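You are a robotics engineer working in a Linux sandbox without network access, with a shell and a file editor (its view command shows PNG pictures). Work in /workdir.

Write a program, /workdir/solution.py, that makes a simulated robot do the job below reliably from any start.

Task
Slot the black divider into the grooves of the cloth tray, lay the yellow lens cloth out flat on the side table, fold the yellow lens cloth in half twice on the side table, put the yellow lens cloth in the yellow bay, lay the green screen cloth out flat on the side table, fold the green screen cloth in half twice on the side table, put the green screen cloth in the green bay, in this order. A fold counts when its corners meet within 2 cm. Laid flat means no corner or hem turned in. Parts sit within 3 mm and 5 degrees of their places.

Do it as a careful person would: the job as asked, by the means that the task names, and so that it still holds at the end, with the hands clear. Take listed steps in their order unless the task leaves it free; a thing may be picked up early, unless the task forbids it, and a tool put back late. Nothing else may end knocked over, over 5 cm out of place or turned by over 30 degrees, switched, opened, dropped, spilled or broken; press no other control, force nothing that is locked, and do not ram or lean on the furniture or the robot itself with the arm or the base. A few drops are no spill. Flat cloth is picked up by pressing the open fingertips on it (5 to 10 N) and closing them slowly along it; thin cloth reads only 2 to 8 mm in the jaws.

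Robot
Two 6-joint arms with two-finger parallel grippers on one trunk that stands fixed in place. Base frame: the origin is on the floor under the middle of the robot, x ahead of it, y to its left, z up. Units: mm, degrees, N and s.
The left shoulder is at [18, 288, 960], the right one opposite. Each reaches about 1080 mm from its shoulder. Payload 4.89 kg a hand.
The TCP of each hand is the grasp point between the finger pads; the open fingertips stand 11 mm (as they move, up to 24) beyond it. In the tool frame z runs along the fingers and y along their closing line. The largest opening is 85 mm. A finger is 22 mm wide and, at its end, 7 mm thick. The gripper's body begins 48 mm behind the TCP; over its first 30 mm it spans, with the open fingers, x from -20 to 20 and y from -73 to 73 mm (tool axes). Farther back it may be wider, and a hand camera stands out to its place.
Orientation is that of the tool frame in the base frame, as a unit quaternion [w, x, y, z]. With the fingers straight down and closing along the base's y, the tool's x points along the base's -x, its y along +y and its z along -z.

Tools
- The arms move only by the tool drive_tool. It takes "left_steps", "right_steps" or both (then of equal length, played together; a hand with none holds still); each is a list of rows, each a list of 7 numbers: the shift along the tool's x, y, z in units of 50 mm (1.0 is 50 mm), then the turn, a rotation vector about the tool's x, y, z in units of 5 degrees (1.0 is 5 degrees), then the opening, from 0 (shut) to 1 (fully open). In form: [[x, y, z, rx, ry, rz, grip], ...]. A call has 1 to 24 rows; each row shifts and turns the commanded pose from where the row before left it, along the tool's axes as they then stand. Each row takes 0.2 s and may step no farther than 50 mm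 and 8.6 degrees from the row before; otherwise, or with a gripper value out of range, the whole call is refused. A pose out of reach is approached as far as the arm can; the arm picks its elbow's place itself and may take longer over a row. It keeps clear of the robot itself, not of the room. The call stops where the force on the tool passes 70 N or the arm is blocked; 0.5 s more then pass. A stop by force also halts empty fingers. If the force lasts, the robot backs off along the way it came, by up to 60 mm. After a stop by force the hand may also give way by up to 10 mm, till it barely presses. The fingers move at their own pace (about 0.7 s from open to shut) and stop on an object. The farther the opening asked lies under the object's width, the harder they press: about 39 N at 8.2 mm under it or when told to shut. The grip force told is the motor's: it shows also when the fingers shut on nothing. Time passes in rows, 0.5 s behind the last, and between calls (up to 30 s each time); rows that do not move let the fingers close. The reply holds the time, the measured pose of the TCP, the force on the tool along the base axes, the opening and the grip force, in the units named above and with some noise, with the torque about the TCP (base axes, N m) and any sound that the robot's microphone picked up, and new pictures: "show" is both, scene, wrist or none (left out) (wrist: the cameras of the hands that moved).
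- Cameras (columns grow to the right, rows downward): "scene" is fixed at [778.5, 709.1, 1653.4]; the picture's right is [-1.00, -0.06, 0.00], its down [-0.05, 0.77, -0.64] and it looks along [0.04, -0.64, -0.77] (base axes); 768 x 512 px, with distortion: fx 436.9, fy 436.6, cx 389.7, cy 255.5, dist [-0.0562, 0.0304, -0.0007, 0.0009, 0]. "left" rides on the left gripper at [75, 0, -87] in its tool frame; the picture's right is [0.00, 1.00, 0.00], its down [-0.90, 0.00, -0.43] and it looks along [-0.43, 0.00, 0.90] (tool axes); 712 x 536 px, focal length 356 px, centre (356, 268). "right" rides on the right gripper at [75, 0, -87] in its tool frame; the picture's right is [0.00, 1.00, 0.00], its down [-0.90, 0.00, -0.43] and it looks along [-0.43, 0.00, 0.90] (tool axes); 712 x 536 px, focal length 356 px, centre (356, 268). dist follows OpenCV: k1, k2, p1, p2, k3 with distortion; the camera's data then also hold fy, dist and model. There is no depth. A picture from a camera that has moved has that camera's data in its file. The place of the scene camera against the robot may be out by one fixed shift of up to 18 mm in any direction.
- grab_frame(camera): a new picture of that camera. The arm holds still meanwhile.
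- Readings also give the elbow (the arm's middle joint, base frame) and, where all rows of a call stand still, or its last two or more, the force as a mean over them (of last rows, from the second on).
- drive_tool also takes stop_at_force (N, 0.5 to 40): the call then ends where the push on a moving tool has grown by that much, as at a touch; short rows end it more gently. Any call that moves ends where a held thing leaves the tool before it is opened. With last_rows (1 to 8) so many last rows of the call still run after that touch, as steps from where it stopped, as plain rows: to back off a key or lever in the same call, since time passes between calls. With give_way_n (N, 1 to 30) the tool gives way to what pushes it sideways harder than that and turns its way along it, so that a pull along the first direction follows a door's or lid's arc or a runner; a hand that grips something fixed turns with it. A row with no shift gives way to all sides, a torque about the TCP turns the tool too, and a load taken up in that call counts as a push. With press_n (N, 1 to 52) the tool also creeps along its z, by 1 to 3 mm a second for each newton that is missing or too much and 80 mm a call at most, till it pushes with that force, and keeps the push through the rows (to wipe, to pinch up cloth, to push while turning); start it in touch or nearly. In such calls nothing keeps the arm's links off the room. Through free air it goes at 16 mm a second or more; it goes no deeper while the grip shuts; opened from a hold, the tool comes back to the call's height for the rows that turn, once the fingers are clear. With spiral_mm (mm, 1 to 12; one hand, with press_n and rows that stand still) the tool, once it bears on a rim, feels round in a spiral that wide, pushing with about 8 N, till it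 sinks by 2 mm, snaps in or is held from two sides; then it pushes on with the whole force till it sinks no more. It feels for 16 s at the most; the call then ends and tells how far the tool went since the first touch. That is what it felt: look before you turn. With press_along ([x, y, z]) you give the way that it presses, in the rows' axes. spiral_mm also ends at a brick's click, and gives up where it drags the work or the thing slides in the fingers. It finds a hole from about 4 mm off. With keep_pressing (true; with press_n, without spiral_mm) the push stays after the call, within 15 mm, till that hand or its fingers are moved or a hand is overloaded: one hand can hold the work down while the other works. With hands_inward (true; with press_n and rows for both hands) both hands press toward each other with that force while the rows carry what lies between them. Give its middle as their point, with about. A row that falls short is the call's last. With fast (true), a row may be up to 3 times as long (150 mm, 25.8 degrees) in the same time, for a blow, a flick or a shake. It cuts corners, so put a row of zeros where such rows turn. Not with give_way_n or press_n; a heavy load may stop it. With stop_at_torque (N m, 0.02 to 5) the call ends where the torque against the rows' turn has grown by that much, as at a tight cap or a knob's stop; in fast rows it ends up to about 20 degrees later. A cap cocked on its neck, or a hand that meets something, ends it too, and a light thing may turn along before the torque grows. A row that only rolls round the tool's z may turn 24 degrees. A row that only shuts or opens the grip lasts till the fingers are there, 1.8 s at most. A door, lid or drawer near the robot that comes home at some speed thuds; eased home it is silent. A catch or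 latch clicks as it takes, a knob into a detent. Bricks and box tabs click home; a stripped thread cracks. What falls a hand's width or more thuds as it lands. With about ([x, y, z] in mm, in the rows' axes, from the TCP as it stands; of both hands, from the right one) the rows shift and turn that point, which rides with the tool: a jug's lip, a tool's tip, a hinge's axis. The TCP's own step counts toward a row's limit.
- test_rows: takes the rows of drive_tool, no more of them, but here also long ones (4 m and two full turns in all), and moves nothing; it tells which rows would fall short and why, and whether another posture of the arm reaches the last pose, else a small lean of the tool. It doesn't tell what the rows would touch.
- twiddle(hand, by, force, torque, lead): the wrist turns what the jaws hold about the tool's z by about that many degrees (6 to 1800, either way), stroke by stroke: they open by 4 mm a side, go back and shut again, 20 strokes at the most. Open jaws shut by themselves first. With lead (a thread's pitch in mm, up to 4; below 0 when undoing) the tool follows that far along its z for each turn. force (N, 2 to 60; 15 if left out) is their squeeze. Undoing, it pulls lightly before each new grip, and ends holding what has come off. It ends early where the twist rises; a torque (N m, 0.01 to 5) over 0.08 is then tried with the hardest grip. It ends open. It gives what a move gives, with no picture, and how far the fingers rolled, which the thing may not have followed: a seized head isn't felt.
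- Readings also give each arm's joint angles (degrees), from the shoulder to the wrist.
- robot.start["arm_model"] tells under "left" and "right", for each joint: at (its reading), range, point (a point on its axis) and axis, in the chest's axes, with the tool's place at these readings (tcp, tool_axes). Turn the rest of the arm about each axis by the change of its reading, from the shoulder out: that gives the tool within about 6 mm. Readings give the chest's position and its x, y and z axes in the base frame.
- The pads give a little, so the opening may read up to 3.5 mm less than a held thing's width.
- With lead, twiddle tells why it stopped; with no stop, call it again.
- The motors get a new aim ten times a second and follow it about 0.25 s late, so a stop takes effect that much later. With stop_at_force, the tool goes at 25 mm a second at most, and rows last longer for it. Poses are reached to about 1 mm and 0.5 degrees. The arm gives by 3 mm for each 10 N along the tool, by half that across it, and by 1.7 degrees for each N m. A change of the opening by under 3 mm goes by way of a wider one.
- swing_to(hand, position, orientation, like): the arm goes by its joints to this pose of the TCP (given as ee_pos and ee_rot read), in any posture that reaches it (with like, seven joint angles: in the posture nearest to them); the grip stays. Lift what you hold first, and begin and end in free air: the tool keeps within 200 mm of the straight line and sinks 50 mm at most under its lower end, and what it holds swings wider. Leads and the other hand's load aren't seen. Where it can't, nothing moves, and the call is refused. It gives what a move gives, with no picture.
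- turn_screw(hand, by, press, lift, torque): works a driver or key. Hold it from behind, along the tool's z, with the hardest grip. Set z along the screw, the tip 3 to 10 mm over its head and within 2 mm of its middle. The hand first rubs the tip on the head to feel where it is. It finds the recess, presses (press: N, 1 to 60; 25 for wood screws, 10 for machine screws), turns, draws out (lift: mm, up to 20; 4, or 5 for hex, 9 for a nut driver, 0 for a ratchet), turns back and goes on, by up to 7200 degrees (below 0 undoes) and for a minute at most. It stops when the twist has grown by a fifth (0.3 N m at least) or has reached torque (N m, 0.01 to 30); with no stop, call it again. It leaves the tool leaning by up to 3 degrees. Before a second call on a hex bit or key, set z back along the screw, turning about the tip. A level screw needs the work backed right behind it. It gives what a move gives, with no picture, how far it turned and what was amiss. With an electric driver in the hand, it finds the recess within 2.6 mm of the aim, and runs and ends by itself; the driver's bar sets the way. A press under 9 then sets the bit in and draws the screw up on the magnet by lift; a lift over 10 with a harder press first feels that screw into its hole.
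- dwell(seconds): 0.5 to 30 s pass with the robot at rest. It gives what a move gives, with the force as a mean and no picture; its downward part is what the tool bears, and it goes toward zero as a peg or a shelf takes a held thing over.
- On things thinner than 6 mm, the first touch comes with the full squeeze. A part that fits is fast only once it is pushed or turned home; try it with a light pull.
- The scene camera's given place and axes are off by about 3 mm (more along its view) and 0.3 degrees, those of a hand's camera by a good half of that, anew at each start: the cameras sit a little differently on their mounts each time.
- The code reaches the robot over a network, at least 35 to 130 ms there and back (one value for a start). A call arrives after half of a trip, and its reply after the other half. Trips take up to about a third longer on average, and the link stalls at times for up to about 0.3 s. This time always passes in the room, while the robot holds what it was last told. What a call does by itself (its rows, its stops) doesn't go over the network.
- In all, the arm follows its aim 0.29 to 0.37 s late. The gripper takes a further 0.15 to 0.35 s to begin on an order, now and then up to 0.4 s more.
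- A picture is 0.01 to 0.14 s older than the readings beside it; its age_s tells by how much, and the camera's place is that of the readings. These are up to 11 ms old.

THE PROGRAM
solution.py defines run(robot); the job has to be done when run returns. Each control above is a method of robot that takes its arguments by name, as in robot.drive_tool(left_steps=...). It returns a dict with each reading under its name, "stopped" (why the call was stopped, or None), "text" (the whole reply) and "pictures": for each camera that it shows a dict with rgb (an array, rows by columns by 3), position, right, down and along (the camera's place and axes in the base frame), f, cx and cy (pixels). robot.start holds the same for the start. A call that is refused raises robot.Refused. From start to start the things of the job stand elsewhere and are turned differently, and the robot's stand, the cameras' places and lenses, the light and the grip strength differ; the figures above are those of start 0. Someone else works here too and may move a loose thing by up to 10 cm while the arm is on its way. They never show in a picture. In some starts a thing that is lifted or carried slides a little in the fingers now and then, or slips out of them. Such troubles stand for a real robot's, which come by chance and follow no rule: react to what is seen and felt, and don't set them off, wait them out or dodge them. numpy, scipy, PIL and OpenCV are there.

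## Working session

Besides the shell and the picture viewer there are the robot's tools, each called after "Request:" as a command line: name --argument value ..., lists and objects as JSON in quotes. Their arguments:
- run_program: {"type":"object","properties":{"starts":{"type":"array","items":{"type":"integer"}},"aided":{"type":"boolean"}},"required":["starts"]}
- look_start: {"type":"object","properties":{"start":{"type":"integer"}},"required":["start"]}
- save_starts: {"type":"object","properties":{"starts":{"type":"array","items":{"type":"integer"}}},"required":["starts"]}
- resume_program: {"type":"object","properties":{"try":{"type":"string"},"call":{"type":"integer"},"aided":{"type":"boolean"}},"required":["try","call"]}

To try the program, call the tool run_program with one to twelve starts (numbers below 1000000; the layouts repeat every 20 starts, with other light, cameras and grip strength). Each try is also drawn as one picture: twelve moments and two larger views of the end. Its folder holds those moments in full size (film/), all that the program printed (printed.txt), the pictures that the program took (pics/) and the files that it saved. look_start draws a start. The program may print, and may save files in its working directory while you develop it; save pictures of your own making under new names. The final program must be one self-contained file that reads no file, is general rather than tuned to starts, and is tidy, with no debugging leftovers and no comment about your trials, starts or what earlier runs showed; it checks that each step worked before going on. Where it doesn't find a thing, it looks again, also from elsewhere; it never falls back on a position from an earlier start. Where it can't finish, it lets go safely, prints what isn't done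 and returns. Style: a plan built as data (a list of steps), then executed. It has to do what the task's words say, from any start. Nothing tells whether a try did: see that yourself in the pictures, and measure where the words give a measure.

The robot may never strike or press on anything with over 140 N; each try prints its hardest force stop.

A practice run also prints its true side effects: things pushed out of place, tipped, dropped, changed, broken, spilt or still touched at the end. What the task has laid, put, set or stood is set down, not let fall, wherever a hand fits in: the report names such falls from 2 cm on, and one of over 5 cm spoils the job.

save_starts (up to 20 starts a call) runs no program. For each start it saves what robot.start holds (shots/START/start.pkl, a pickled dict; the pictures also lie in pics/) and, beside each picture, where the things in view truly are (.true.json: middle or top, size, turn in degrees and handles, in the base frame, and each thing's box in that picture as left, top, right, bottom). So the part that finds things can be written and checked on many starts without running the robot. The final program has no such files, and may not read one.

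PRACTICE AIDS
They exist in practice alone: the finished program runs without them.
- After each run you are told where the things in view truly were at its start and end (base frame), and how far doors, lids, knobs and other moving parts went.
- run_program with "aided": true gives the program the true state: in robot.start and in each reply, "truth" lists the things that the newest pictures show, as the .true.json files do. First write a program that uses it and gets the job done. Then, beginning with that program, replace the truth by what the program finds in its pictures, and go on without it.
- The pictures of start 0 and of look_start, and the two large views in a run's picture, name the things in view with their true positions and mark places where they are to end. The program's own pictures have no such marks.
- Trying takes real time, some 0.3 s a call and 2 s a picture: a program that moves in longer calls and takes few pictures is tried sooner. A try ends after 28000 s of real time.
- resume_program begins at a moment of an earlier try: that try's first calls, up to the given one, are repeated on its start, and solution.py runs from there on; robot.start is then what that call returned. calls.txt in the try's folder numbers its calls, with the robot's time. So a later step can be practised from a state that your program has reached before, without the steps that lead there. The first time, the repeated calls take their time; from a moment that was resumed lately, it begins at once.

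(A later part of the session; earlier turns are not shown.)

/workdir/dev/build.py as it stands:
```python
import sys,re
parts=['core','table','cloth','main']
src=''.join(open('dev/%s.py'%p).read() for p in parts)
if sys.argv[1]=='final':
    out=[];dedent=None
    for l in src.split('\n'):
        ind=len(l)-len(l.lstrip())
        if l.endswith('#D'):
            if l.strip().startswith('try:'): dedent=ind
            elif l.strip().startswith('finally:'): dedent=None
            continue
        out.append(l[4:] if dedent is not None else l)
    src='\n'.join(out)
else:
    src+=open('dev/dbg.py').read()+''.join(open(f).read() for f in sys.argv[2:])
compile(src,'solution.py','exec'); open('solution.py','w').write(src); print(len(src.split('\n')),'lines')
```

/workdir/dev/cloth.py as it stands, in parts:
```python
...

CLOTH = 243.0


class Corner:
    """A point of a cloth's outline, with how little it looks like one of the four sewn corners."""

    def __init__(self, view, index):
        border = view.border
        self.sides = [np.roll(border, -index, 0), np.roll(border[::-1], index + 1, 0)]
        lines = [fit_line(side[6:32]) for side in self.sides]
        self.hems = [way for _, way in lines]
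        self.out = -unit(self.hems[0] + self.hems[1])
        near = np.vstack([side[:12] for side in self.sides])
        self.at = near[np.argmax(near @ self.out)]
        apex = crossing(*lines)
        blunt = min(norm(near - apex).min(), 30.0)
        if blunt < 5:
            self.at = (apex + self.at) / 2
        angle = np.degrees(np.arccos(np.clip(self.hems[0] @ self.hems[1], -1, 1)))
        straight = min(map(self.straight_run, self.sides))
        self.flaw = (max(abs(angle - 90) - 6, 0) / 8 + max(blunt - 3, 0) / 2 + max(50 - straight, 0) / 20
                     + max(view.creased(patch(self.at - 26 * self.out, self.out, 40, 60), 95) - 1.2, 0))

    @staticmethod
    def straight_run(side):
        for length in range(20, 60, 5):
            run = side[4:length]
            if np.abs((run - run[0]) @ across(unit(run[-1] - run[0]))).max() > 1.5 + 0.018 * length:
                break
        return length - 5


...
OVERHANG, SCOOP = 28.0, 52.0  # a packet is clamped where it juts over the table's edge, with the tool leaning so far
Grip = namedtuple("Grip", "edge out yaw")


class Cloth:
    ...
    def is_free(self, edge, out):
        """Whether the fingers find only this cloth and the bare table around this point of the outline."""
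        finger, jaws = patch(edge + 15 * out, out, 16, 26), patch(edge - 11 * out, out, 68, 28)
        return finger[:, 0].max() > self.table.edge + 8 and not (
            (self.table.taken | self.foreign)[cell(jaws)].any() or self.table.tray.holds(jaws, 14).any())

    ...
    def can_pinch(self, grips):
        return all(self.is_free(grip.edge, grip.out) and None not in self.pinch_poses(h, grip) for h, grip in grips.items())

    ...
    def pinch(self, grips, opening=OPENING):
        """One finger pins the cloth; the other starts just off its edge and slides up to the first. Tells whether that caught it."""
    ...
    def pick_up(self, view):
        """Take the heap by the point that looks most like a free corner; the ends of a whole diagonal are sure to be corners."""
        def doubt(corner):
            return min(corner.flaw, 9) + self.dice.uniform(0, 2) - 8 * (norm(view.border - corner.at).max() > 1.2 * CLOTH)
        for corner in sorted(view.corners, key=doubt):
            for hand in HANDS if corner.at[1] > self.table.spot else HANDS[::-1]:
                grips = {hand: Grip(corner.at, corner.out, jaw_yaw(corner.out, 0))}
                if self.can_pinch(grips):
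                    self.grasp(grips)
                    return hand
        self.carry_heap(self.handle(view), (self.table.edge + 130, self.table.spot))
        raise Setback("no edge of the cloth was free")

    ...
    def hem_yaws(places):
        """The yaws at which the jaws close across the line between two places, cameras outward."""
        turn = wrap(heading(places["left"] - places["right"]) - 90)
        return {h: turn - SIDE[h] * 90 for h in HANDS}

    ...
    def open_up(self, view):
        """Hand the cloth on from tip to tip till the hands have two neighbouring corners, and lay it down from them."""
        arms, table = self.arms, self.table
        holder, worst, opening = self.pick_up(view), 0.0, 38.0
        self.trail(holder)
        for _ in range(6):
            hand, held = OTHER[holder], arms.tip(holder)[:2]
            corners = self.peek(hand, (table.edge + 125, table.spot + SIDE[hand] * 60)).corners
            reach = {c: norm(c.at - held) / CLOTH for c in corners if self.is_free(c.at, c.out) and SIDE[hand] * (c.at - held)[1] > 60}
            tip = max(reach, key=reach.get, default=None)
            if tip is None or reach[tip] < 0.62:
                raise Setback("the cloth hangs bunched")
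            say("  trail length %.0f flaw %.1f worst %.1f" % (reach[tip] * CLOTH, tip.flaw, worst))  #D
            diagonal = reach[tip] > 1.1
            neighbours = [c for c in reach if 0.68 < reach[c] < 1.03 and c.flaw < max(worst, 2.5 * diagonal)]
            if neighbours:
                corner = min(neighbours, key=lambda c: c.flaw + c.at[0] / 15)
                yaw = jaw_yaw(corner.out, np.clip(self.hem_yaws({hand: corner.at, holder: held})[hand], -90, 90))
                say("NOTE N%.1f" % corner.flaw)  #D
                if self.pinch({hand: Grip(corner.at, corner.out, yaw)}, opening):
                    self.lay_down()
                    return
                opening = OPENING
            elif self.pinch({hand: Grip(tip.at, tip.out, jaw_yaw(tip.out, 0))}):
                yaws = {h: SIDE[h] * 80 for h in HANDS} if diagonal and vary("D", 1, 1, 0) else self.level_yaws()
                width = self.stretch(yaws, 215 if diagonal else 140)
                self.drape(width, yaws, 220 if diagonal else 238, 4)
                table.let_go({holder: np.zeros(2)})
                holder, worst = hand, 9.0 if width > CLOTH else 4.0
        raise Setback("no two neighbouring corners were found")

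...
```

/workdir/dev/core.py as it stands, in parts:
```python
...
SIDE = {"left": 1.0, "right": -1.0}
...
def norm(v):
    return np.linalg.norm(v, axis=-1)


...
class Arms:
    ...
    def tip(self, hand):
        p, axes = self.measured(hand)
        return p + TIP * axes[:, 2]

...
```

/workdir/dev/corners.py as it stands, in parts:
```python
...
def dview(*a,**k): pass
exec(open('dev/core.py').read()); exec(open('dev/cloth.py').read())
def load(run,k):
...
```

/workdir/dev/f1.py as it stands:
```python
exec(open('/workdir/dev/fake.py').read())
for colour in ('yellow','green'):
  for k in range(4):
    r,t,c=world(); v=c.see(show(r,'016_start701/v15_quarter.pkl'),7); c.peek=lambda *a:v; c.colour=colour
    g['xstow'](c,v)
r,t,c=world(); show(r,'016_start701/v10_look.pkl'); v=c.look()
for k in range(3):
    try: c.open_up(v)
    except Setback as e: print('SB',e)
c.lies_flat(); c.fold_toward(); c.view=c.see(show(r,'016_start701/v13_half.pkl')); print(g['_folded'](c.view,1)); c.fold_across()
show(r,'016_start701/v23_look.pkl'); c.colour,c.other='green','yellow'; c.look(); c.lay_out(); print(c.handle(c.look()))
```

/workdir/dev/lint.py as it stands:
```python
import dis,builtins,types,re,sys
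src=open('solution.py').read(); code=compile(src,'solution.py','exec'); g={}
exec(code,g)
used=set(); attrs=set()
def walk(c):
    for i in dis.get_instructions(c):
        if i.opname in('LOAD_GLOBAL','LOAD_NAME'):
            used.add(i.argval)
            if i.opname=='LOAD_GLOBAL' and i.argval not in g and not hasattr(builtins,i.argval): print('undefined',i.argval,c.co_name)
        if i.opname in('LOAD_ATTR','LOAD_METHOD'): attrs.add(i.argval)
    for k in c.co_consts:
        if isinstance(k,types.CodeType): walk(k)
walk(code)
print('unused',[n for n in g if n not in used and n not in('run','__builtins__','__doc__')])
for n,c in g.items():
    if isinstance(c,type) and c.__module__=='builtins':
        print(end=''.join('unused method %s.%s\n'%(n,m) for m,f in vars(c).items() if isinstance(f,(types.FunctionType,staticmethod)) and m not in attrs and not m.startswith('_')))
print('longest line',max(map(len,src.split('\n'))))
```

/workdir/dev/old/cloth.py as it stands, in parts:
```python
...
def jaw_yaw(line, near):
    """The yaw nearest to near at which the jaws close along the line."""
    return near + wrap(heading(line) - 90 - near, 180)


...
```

```bash
cd /workdir; python - <<'E'
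s=open('dev/cloth.py').read()
a='''            reach = {c: norm(c.at - held) / CLOTH for c in corners if self.is_free(c.at, c.out) and SIDE[hand] * (c.at - held)[1] > 60}
'''
b='''            reach = {c: norm(c.at - held) / CLOTH for c in corners
                     if SIDE[hand] * (c.at - held)[1] > 60 and self.can_pinch({hand: c.grip(0)})}
'''
assert a in s; s=s.replace(a,b)
s=s.replace('''                yaw = jaw_yaw(corner.out, np.clip(self.hem_yaws({hand: corner.at, holder: held})[hand], -90, 90))
''','''                yaw = np.clip(self.hem_yaws({hand: corner.at, holder: held})[hand], -90, 90)
''').replace("self.pinch({hand: Grip(corner.at, corner.out, yaw)}, opening)","self.pinch({hand: corner.grip(yaw)}, opening)")
s=s.replace("self.pinch({hand: Grip(tip.at, tip.out, jaw_yaw(tip.out, 0))})","self.pinch({hand: tip.grip(0)})")
s=s.replace("grips = {hand: Grip(corner.at, corner.out, jaw_yaw(corner.out, 0))}","grips = {hand: corner.grip(0)}")
s=s.replace('''    @staticmethod
    def straight_run''','''    def grip(self, near):
        return Grip(self.at, self.out, jaw_yaw(self.out, near))

    @staticmethod
    def straight_run''')
s=s.replace('Grip = namedtuple("Grip", "edge out yaw")\n','').replace('CLOTH = 243.0\n','CLOTH = 243.0\nGrip = namedtuple("Grip", "edge out yaw")  # a point of the outline, the way out of the cloth there, and the hand\'s yaw\n')
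open('dev/cloth.py','w').write(s)
E
python dev/build.py dev dev/x16.py; python dev/lint.py; python dev/f1.py | grep  "SB\|Error\|Trace"
```

```text
1514 lines
unused ['OVERHANG', 'traceback', '_folded']
longest line 258
VARY SB
VARY SB
```

Request:
run_program --starts '[720,721,722,723,724,725,726,727,728,729,730,731]'

```text
start 720: the program ran to its end; ended at 608 s after 262 calls; force stops 0; side effects: none; picture: runs/018_start720/film.png
truly, at the start (base frame, mm): black divider middle [698.0, -177.0, 767.0], turned -90.0 degrees; yellow lens cloth middle [875.0, 17.0, 759.0]; side table top [860.0, -35.0, 740.0], turned 0.0 degrees; yellow bay top [734.0, -455.0, 744.0], turned -90.0 degrees; green screen cloth middle [827.0, -300.0, 757.0]; green bay top [905.0, -455.0, 744.0], turned -90.0 degrees; divider stand middle [698.0, -176.0, 747.0], turned -90.0 degrees; cloth tray middle [820.0, -455.0, 760.0], turned -90.0 degrees
truly, at the end (base frame, mm): black divider middle [715.0, -323.0, 748.0], turned 178.0 degrees; yellow lens cloth middle [875.0, 17.0, 759.0]; side table top [860.0, -35.0, 740.0], turned 0.0 degrees; yellow bay top [733.0, -440.0, 744.0], turned -89.0 degrees; green screen cloth middle [828.0, -296.0, 753.0]; green bay top [904.0, -438.0, 744.0], turned -89.0 degrees; cloth tray middle [819.0, -439.0, 760.0], turned -89.0 degrees; microfibre cloth middle [861.0, 271.0, 743.0]; divider stand middle [698.0, -108.0, 747.0], turned -88.0 degrees
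Not done: slot the divider into the tray; slide the divider's stand out of the way; lay the yellow cloth out flat; fold the yellow cloth in half; fold the yellow cloth in half again; put the yellow cloth in the yellow bay; lay the green cloth out flat; fold the green cloth in half; fold the green cloth in half again; put the green cloth in the green bay; lay the green cloth out flat; fold the green cloth in half; fold the green cloth in half again; put the green cloth in the green bay; lay the green cloth out flat; fold the green cloth in half; fold the green cloth in half again; put the green cloth in the green bay; lay the green cloth out flat; fold the green cloth in half; fold the green cloth in half again; put the green cloth in the green bay; lay the green cloth out flat; fold the green cloth in half; fold the green cloth in half again; put the green cloth in the green bay; lay the green cloth out flat; fold the green cloth in half; fold the green cloth in half again; put the green cloth in the green bay; lay the green cloth out flat; fold the green cloth in half; fold the green cloth in half again; put the green cloth in the green bay

start 721: the program ran to its end; ended at 1226 s after 458 calls; force stops 0; side effects: none; picture: runs/018_start721/film.png
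truly, at the start (base frame, mm): black divider middle [661.0, -270.0, 767.0], turned -90.0 degrees; yellow lens cloth middle [875.0, 17.0, 759.0]; side table top [860.0, -35.0, 740.0], turned 0.0 degrees; yellow bay top [734.0, -455.0, 744.0], turned -90.0 degrees; green screen cloth middle [827.0, -300.0, 757.0]; green bay top [905.0, -455.0, 744.0], turned -90.0 degrees; divider stand middle [661.0, -269.0, 747.0], turned -90.0 degrees; microfibre cloth middle [861.0, 271.0, 743.0]
truly, at the end (base frame, mm): black divider middle [820.0, -456.0, 767.0], turned -90.0 degrees; yellow lens cloth middle [725.0, -455.0, 763.0]; side table top [860.0, -35.0, 740.0], turned 0.0 degrees; yellow bay top [735.0, -455.0, 744.0], turned -90.0 degrees; green screen cloth middle [767.0, -202.0, 744.0]; green bay top [906.0, -455.0, 744.0], turned -90.0 degrees; divider stand middle [662.0, -269.0, 747.0], turned -89.0 degrees; cloth tray middle [820.0, -455.0, 760.0], turned -90.0 degrees; microfibre cloth middle [846.0, 243.0, 743.0]
Not done: lay the green cloth out flat; fold the green cloth in half; fold the green cloth in half again; put the green cloth in the green bay; lay the green cloth out flat; fold the green cloth in half; fold the green cloth in half again; put the green cloth in the green bay; lay the green cloth out flat; fold the green cloth in half; fold the green cloth in half again; put the green cloth in the green bay; lay the green cloth out flat; fold the green cloth in half; fold the green cloth in half again; put the green cloth in the green bay; lay the green cloth out flat; fold the green cloth in half; fold the green cloth in half again; put the green cloth in the green bay; lay the green cloth out flat; fold the green cloth in half; fold the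 green cloth in half again; put the green cloth in the green bay; lay the green cloth out flat; fold the green cloth in half; fold the green cloth in half again; put the green cloth in the green bay

start 722: the program ran to its end; ended at 1002 s after 380 calls; force stops 0; side effects: duster was pushed out of place; picture: runs/018_start722/film.png
truly, at the start (base frame, mm): black divider middle [659.0, -268.0, 767.0], turned -87.0 degrees; yellow lens cloth middle [875.0, 17.0, 759.0]; side table top [860.0, -35.0, 740.0], turned 0.0 degrees; yellow bay top [734.0, -455.0, 744.0], turned -90.0 degrees; green screen cloth middle [827.0, -300.0, 757.0]; green bay top [905.0, -455.0, 744.0], turned -90.0 degrees; divider stand middle [659.0, -267.0, 747.0], turned -87.0 degrees
truly, at the end (base frame, mm): black divider middle [817.0, -449.0, 767.0], turned -91.0 degrees; yellow lens cloth middle [825.0, -53.0, 751.0]; side table top [860.0, -35.0, 740.0], turned 0.0 degrees; yellow bay top [731.0, -449.0, 744.0], turned -91.0 degrees; green screen cloth middle [837.0, -301.0, 757.0]; green bay top [902.0, -451.0, 744.0], turned -91.0 degrees; divider stand middle [660.0, -267.0, 747.0], turned -88.0 degrees; cloth tray middle [817.0, -450.0, 760.0], turned -91.0 degrees
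Not done: lay the yellow cloth out flat; fold the yellow cloth in half; fold the yellow cloth in half again; put the yellow cloth in the yellow bay; lay the green cloth out flat; fold the green cloth in half; fold the green cloth in half again; put the green cloth in the green bay; lay the green cloth out flat; fold the green cloth in half; fold the green cloth in half again; put the green cloth in the green bay; lay the green cloth out flat; fold the green cloth in half; fold the green cloth in half again; put the green cloth in the green bay; lay the green cloth out flat; fold the green cloth in half; fold the green cloth in half again; put the green cloth in the green bay; lay the green cloth out flat; fold the green cloth in half; fold the green cloth in half again; put the green cloth in the green bay; lay the green cloth out flat; fold the green cloth in half; fold the green cloth in half again; put the green cloth in the green bay; lay the green cloth out flat; fold the green cloth in half; fold the green cloth in half again; put the green cloth in the green bay

start 723: the program ran to its end; ended at 1120 s after 429 calls; force stops 0; side effects: none; picture: runs/018_start723/film.png
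truly, at the start (base frame, mm): black divider middle [667.0, -257.0, 767.0], turned -94.0 degrees; yellow lens cloth middle [875.0, 17.0, 759.0]; side table top [860.0, -35.0, 740.0], turned 0.0 degrees; yellow bay top [734.0, -455.0, 744.0], turned -90.0 degrees; green screen cloth middle [827.0, -300.0, 757.0]; green bay top [905.0, -455.0, 744.0], turned -90.0 degrees; divider stand middle [667.0, -256.0, 747.0], turned -94.0 degrees; cloth tray middle [820.0, -455.0, 760.0], turned -90.0 degrees; microfibre cloth middle [861.0, 271.0, 743.0]
truly, at the end (base frame, mm): black divider middle [820.0, -454.0, 767.0], turned -90.0 degrees; yellow lens cloth middle [731.0, -460.0, 762.0]; side table top [860.0, -35.0, 740.0], turned 0.0 degrees; yellow bay top [735.0, -455.0, 744.0], turned -90.0 degrees; green screen cloth middle [837.0, -79.0, 749.0]; green bay top [906.0, -455.0, 744.0], turned -90.0 degrees; divider stand middle [668.0, -256.0, 747.0], turned -94.0 degrees; cloth tray middle [820.0, -455.0, 760.0], turned -90.0 degrees; microfibre cloth middle [861.0, 271.0, 743.0]
Not done: lay the green cloth out flat; fold the green cloth in half; fold the green cloth in half again; put the green cloth in the green bay; lay the green cloth out flat; fold the green cloth in half; fold the green cloth in half again; put the green cloth in the green bay; lay the green cloth out flat; fold the green cloth in half; fold the green cloth in half again; put the green cloth in the green bay; lay the green cloth out flat; fold the green cloth in half; fold the green cloth in half again; put the green cloth in the green bay; lay the green cloth out flat; fold the green cloth in half; fold the green cloth in half again; put the green cloth in the green bay; lay the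 green cloth out flat; fold the green cloth in half; fold the green cloth in half again; put the green cloth in the green bay; lay the green cloth out flat; fold the green cloth in half; fold the green cloth in half again; put the green cloth in the green bay

start 724: the program ran to its end; ended at 1295 s after 462 calls; force stops 0; side effects: none; picture: runs/018_start724/film.png
truly, at the start (base frame, mm): black divider middle [689.0, -163.0, 767.0], turned -108.0 degrees; yellow lens cloth middle [875.0, 17.0, 759.0]; side table top [860.0, -35.0, 740.0], turned 0.0 degrees; yellow bay top [734.0, -455.0, 744.0], turned -90.0 degrees; green screen cloth middle [827.0, -300.0, 757.0]; green bay top [905.0, -455.0, 744.0], turned -90.0 degrees; cloth tray middle [820.0, -455.0, 760.0], turned -90.0 degrees; divider stand middle [689.0, -161.0, 747.0], turned -108.0 degrees; microfibre cloth middle [861.0, 271.0, 743.0]
truly, at the end (base frame, mm): black divider middle [821.0, -457.0, 767.0], turned -90.0 degrees; yellow lens cloth middle [779.0, -123.0, 748.0]; side table top [860.0, -35.0, 740.0], turned 0.0 degrees; yellow bay top [735.0, -456.0, 744.0], turned -90.0 degrees; green screen cloth middle [842.0, -301.0, 754.0]; green bay top [906.0, -456.0, 744.0], turned -90.0 degrees; cloth tray middle [820.0, -456.0, 760.0], turned -90.0 degrees; divider stand middle [691.0, -160.0, 747.0], turned -108.0 degrees; microfibre cloth middle [861.0, 271.0, 743.0]
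Not done: fold the yellow cloth in half; fold the yellow cloth in half again; put the yellow cloth in the yellow bay; lay the green cloth out flat; fold the green cloth in half; fold the green cloth in half again; put the green cloth in the green bay; lay the green cloth out flat; fold the green cloth in half; fold the green cloth in half again; put the green cloth in the green bay; lay the green cloth out flat; fold the green cloth in half; fold the green cloth in half again; put the green cloth in the green bay; lay the green cloth out flat; fold the green cloth in half; fold the green cloth in half again; put the green cloth in the green bay; lay the green cloth out flat; fold the green cloth in half; fold the green cloth in half again; put the green cloth in the green bay; lay the green cloth out flat; fold the green cloth in half; fold the green cloth in half again; put the green cloth in the green bay; lay the green cloth out flat; fold the green cloth in half; fold the green cloth in half again; put the green cloth in the green bay; slide the divider's stand back

start 725: the program ran to its end; ended at 1272 s after 475 calls; force stops 0; side effects: none; picture: runs/018_start725/film.png
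truly, at the start (base frame, mm): black divider middle [731.0, -179.0, 767.0], turned -122.0 degrees; yellow lens cloth middle [875.0, 17.0, 759.0]; side table top [860.0, -35.0, 740.0], turned 0.0 degrees; yellow bay top [734.0, -455.0, 744.0], turned -90.0 degrees; green screen cloth middle [827.0, -300.0, 757.0]; green bay top [905.0, -455.0, 744.0], turned -90.0 degrees; cloth tray middle [820.0, -455.0, 760.0], turned -90.0 degrees; divider stand middle [732.0, -178.0, 747.0], turned -122.0 degrees; microfibre cloth middle [861.0, 271.0, 743.0]
truly, at the end (base frame, mm): black divider middle [820.0, -456.0, 767.0], turned -90.0 degrees; yellow lens cloth middle [734.0, -453.0, 750.0]; side table top [860.0, -35.0, 740.0], turned 0.0 degrees; yellow bay top [734.0, -455.0, 744.0], turned -90.0 degrees; green screen cloth middle [811.0, -81.0, 748.0]; green bay top [905.0, -455.0, 744.0], turned -90.0 degrees; cloth tray middle [820.0, -455.0, 760.0], turned -90.0 degrees; divider stand middle [734.0, -182.0, 747.0], turned -121.0 degrees; microfibre cloth middle [861.0, 271.0, 743.0]
Not done: lay the green cloth out flat; fold the green cloth in half; fold the green cloth in half again; put the green cloth in the green bay; lay the green cloth out flat; fold the green cloth in half; fold the green cloth in half again; put the green cloth in the green bay; lay the green cloth out flat; fold the green cloth in half; fold the green cloth in half again; put the green cloth in the green bay; lay the green cloth out flat; fold the green cloth in half; fold the green cloth in half again; put the green cloth in the green bay; lay the green cloth out flat; fold the green cloth in half; fold the green cloth in half again; put the green cloth in the green bay; lay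 the green cloth out flat; fold the green cloth in half; fold the green cloth in half again; put the green cloth in the green bay; lay the green cloth out flat; fold the green cloth in half; fold the green cloth in half again; put the green cloth in the green bay

start 726: the program ran to its end; ended at 1129 s after 419 calls; force stops 0; side effects: none; picture: runs/018_start726/film.png
truly, at the start (base frame, mm): black divider middle [679.0, -207.0, 767.0], turned -89.0 degrees; yellow lens cloth middle [875.0, 17.0, 759.0]; side table top [860.0, -35.0, 740.0], turned 0.0 degrees; yellow bay top [734.0, -455.0, 744.0], turned -90.0 degrees; green screen cloth middle [827.0, -300.0, 757.0]; green bay top [905.0, -455.0, 744.0], turned -90.0 degrees; cloth tray middle [820.0, -455.0, 760.0], turned -90.0 degrees; divider stand middle [679.0, -205.0, 747.0], turned -89.0 degrees; microfibre cloth middle [861.0, 271.0, 743.0]
truly, at the end (base frame, mm): black divider middle [820.0, -455.0, 767.0], turned -90.0 degrees; yellow lens cloth middle [737.0, -456.0, 764.0]; side table top [860.0, -35.0, 740.0], turned 0.0 degrees; yellow bay top [735.0, -455.0, 744.0], turned -90.0 degrees; green screen cloth middle [836.0, -101.0, 747.0]; green bay top [906.0, -455.0, 744.0], turned -90.0 degrees; divider stand middle [680.0, -208.0, 747.0], turned -90.0 degrees; cloth tray middle [820.0, -455.0, 760.0], turned -90.0 degrees; microfibre cloth middle [860.0, 271.0, 743.0]
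Not done: lay the green cloth out flat; fold the green cloth in half; fold the green cloth in half again; put the green cloth in the green bay; lay the green cloth out flat; fold the green cloth in half; fold the green cloth in half again; put the green cloth in the green bay; lay the green cloth out flat; fold the green cloth in half; fold the green cloth in half again; put the green cloth in the green bay; lay the green cloth out flat; fold the green cloth in half; fold the green cloth in half again; put the green cloth in the green bay; lay the green cloth out flat; fold the green cloth in half; fold the green cloth in half again; put the green cloth in the green bay; lay the green cloth out flat; fold the green cloth in half; fold the green cloth in half again; put the green cloth in the green bay

start 727: the program ran to its end; ended at 1456 s after 522 calls; force stops 0; side effects: spare filter was pushed out of place; duster was pushed out of place; picture: runs/018_start727/film.png
truly, at the start (base frame, mm): black divider middle [673.0, -267.0, 767.0], turned -85.0 degrees; yellow lens cloth middle [875.0, 17.0, 759.0]; side table top [860.0, -35.0, 740.0], turned 0.0 degrees; yellow bay top [734.0, -455.0, 744.0], turned -90.0 degrees; green screen cloth middle [827.0, -300.0, 757.0]; green bay top [905.0, -455.0, 744.0], turned -90.0 degrees; divider stand middle [673.0, -266.0, 747.0], turned -85.0 degrees; microfibre cloth middle [861.0, 271.0, 743.0]
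truly, at the end (base frame, mm): black divider middle [665.0, -435.0, 768.0], turned -92.0 degrees; yellow lens cloth middle [789.0, -566.0, 745.0]; side table top [860.0, -35.0, 740.0], turned 0.0 degrees; yellow bay top [580.0, -432.0, 743.0], turned -92.0 degrees; green screen cloth middle [724.0, -425.0, 762.0]; green bay top [751.0, -439.0, 747.0], turned -92.0 degrees; cloth tray middle [666.0, -436.0, 761.0], turned -92.0 degrees; divider stand middle [675.0, -265.0, 747.0], turned -85.0 degrees; microfibre cloth middle [769.0, -116.0, 745.0]
Not done: lay the green cloth out flat; fold the green cloth in half; fold the green cloth in half again; put the green cloth in the green bay; lay the green cloth out flat; fold the green cloth in half; fold the green cloth in half again; put the green cloth in the green bay; lay the green cloth out flat; fold the green cloth in half; fold the green cloth in half again; put the green cloth in the green bay; lay the green cloth out flat; fold the green cloth in half; fold the green cloth in half again; put the green cloth in the green bay; lay the green cloth out flat; fold the green cloth in half; fold the green cloth in half again; put the green cloth in the green bay; lay the green cloth out flat; fold the green cloth in half; fold the green cloth in half again; put the green cloth in the green bay; lay the green cloth out flat; fold the green cloth in half; fold the green cloth in half again; put the green cloth in the green bay

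start 728: the program ran to its end; ended at 1143 s after 458 calls; force stops 0; side effects: none; picture: runs/018_start728/film.png
truly, at the start (base frame, mm): black divider middle [708.0, -196.0, 767.0], turned -113.0 degrees; yellow lens cloth middle [875.0, 17.0, 759.0]; side table top [860.0, -35.0, 740.0], turned 0.0 degrees; yellow bay top [734.0, -455.0, 744.0], turned -90.0 degrees; green screen cloth middle [827.0, -300.0, 757.0]; green bay top [905.0, -455.0, 744.0], turned -90.0 degrees; divider stand middle [708.0, -195.0, 747.0], turned -113.0 degrees; cloth tray middle [820.0, -455.0, 760.0], turned -90.0 degrees
truly, at the end (base frame, mm): black divider middle [820.0, -455.0, 767.0], turned -90.0 degrees; yellow lens cloth middle [785.0, -181.0, 750.0]; side table top [860.0, -35.0, 740.0], turned 0.0 degrees; yellow bay top [735.0, -455.0, 744.0], turned -90.0 degrees; green screen cloth middle [837.0, -302.0, 757.0]; green bay top [906.0, -455.0, 744.0], turned -90.0 degrees; cloth tray middle [820.0, -455.0, 760.0], turned -90.0 degrees; microfibre cloth middle [828.0, 235.0, 746.0]; divider stand middle [710.0, -195.0, 747.0], turned -113.0 degrees
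Not done: lay the yellow cloth out flat; fold the yellow cloth in half; fold the yellow cloth in half again; put the yellow cloth in the yellow bay; lay the green cloth out flat; fold the green cloth in half; fold the green cloth in half again; put the green cloth in the green bay; lay the green cloth out flat; fold the green cloth in half; fold the green cloth in half again; put the green cloth in the green bay; lay the green cloth out flat; fold the green cloth in half; fold the green cloth in half again; put the green cloth in the green bay; lay the green cloth out flat; fold the green cloth in half; fold the green cloth in half again; put the green cloth in the green bay; lay the green cloth out flat; fold the green cloth in half; fold the green cloth in half again; put the green cloth in the green bay; lay the green cloth out flat; fold the green cloth in half; fold the green cloth in half again; put the green cloth in the green bay; lay the green cloth out flat; fold the green cloth in half; fold the green cloth in half again; put the green cloth in the green bay

start 729: the program ran to its end; ended at 1268 s after 498 calls; force stops 0; side effects: none; picture: runs/018_start729/film.png
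truly, at the start (base frame, mm): black divider middle [724.0, -210.0, 767.0], turned -92.0 degrees; yellow lens cloth middle [875.0, 17.0, 759.0]; side table top [860.0, -35.0, 740.0], turned 0.0 degrees; yellow bay top [734.0, -455.0, 744.0], turned -90.0 degrees; green screen cloth middle [827.0, -300.0, 757.0]; green bay top [905.0, -455.0, 744.0], turned -90.0 degrees; cloth tray middle [820.0, -455.0, 760.0], turned -90.0 degrees; divider stand middle [724.0, -209.0, 747.0], turned -92.0 degrees; microfibre cloth middle [861.0, 271.0, 743.0]
truly, at the end (base frame, mm): black divider middle [817.0, -450.0, 767.0], turned -90.0 degrees; yellow lens cloth middle [736.0, -454.0, 762.0]; side table top [860.0, -35.0, 740.0], turned 0.0 degrees; yellow bay top [732.0, -450.0, 744.0], turned -90.0 degrees; green screen cloth middle [799.0, -57.0, 748.0]; green bay top [903.0, -451.0, 744.0], turned -90.0 degrees; cloth tray middle [817.0, -450.0, 760.0], turned -90.0 degrees; divider stand middle [725.0, -209.0, 747.0], turned -91.0 degrees; microfibre cloth middle [861.0, 271.0, 743.0]
Not done: lay the green cloth out flat; fold the green cloth in half; fold the green cloth in half again; put the green cloth in the green bay; lay the green cloth out flat; fold the green cloth in half; fold the green cloth in half again; put the green cloth in the green bay; lay the green cloth out flat; fold the green cloth in half; fold the green cloth in half again; put the green cloth in the green bay; lay the green cloth out flat; fold the green cloth in half; fold the green cloth in half again; put the green cloth in the green bay; lay the green cloth out flat; fold the green cloth in half; fold the green cloth in half again; put the green cloth in the green bay; lay the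 green cloth out flat; fold the green cloth in half; fold the green cloth in half again; put the green cloth in the green bay; lay the green cloth out flat; fold the green cloth in half; fold the green cloth in half again; put the green cloth in the green bay

start 730: the program ran to its end; ended at 1305 s after 492 calls; force stops 0; side effects: none; picture: runs/018_start730/film.png
truly, at the start (base frame, mm): black divider middle [709.0, -214.0, 767.0], turned -89.0 degrees; yellow lens cloth middle [875.0, 17.0, 759.0]; side table top [860.0, -35.0, 740.0], turned 0.0 degrees; yellow bay top [734.0, -455.0, 744.0], turned -90.0 degrees; green screen cloth middle [827.0, -300.0, 757.0]; green bay top [905.0, -455.0, 744.0], turned -90.0 degrees
truly, at the end (base frame, mm): black divider middle [819.0, -462.0, 767.0], turned -92.0 degrees; yellow lens cloth middle [744.0, -455.0, 760.0]; side table top [860.0, -35.0, 740.0], turned 0.0 degrees; yellow bay top [734.0, -458.0, 744.0], turned -92.0 degrees; green screen cloth middle [786.0, -256.0, 748.0]; green bay top [905.0, -465.0, 744.0], turned -92.0 degrees; divider stand middle [703.0, -213.0, 748.0], turned -89.0 degrees; cloth tray middle [820.0, -462.0, 760.0], turned -92.0 degrees; microfibre cloth middle [861.0, 271.0, 743.0]
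Not done: lay the green cloth out flat; fold the green cloth in half; fold the green cloth in half again; put the green cloth in the green bay; lay the green cloth out flat; fold the green cloth in half; fold the green cloth in half again; put the green cloth in the green bay; lay the green cloth out flat; fold the green cloth in half; fold the green cloth in half again; put the green cloth in the green bay; lay the green cloth out flat; fold the green cloth in half; fold the green cloth in half again; put the green cloth in the green bay; lay the green cloth out flat; fold the green cloth in half; fold the green cloth in half again; put the green cloth in the green bay; lay the green cloth out flat; fold the green cloth in half; fold the green cloth in half again; put the green cloth in the green bay; lay the green cloth out flat; fold the green cloth in half; fold the green cloth in half again; put the green cloth in the green bay

start 731: the program ran to its end; ended at 1154 s after 429 calls; force stops 0; side effects: none; picture: runs/018_start731/film.png
truly, at the start (base frame, mm): black divider middle [666.0, -176.0, 767.0], turned -88.0 degrees; yellow lens cloth middle [875.0, 17.0, 759.0]; side table top [860.0, -35.0, 740.0], turned 0.0 degrees; yellow bay top [734.0, -455.0, 744.0], turned -90.0 degrees; green screen cloth middle [827.0, -300.0, 757.0]; green bay top [905.0, -455.0, 744.0], turned -90.0 degrees; divider stand middle [666.0, -174.0, 747.0], turned -88.0 degrees
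truly, at the end (base frame, mm): black divider middle [820.0, -456.0, 767.0], turned -90.0 degrees; yellow lens cloth middle [728.0, -450.0, 758.0]; side table top [860.0, -35.0, 740.0], turned 0.0 degrees; yellow bay top [734.0, -455.0, 744.0], turned -90.0 degrees; green screen cloth middle [755.0, -206.0, 746.0]; green bay top [905.0, -455.0, 744.0], turned -90.0 degrees; cloth tray middle [820.0, -455.0, 760.0], turned -90.0 degrees; divider stand middle [665.0, -172.0, 747.0], turned -88.0 degrees; microfibre cloth middle [861.0, 271.0, 743.0]
Not done: lay the green cloth out flat; fold the green cloth in half; fold the green cloth in half again; put the green cloth in the green bay; lay the green cloth out flat; fold the green cloth in half; fold the green cloth in half again; put the green cloth in the green bay; lay the green cloth out flat; fold the green cloth in half; fold the green cloth in half again; put the green cloth in the green bay; lay the green cloth out flat; fold the green cloth in half; fold the green cloth in half again; put the green cloth in the green bay; lay the green cloth out flat; fold the green cloth in half; fold the green cloth in half again; put the green cloth in the green bay; lay the green cloth out flat; fold the green cloth in half; fold the green cloth in half again; put the green cloth in the green bay; lay the green cloth out flat; fold the green cloth in half; fold the green cloth in half again; put the green cloth in the green bay
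```

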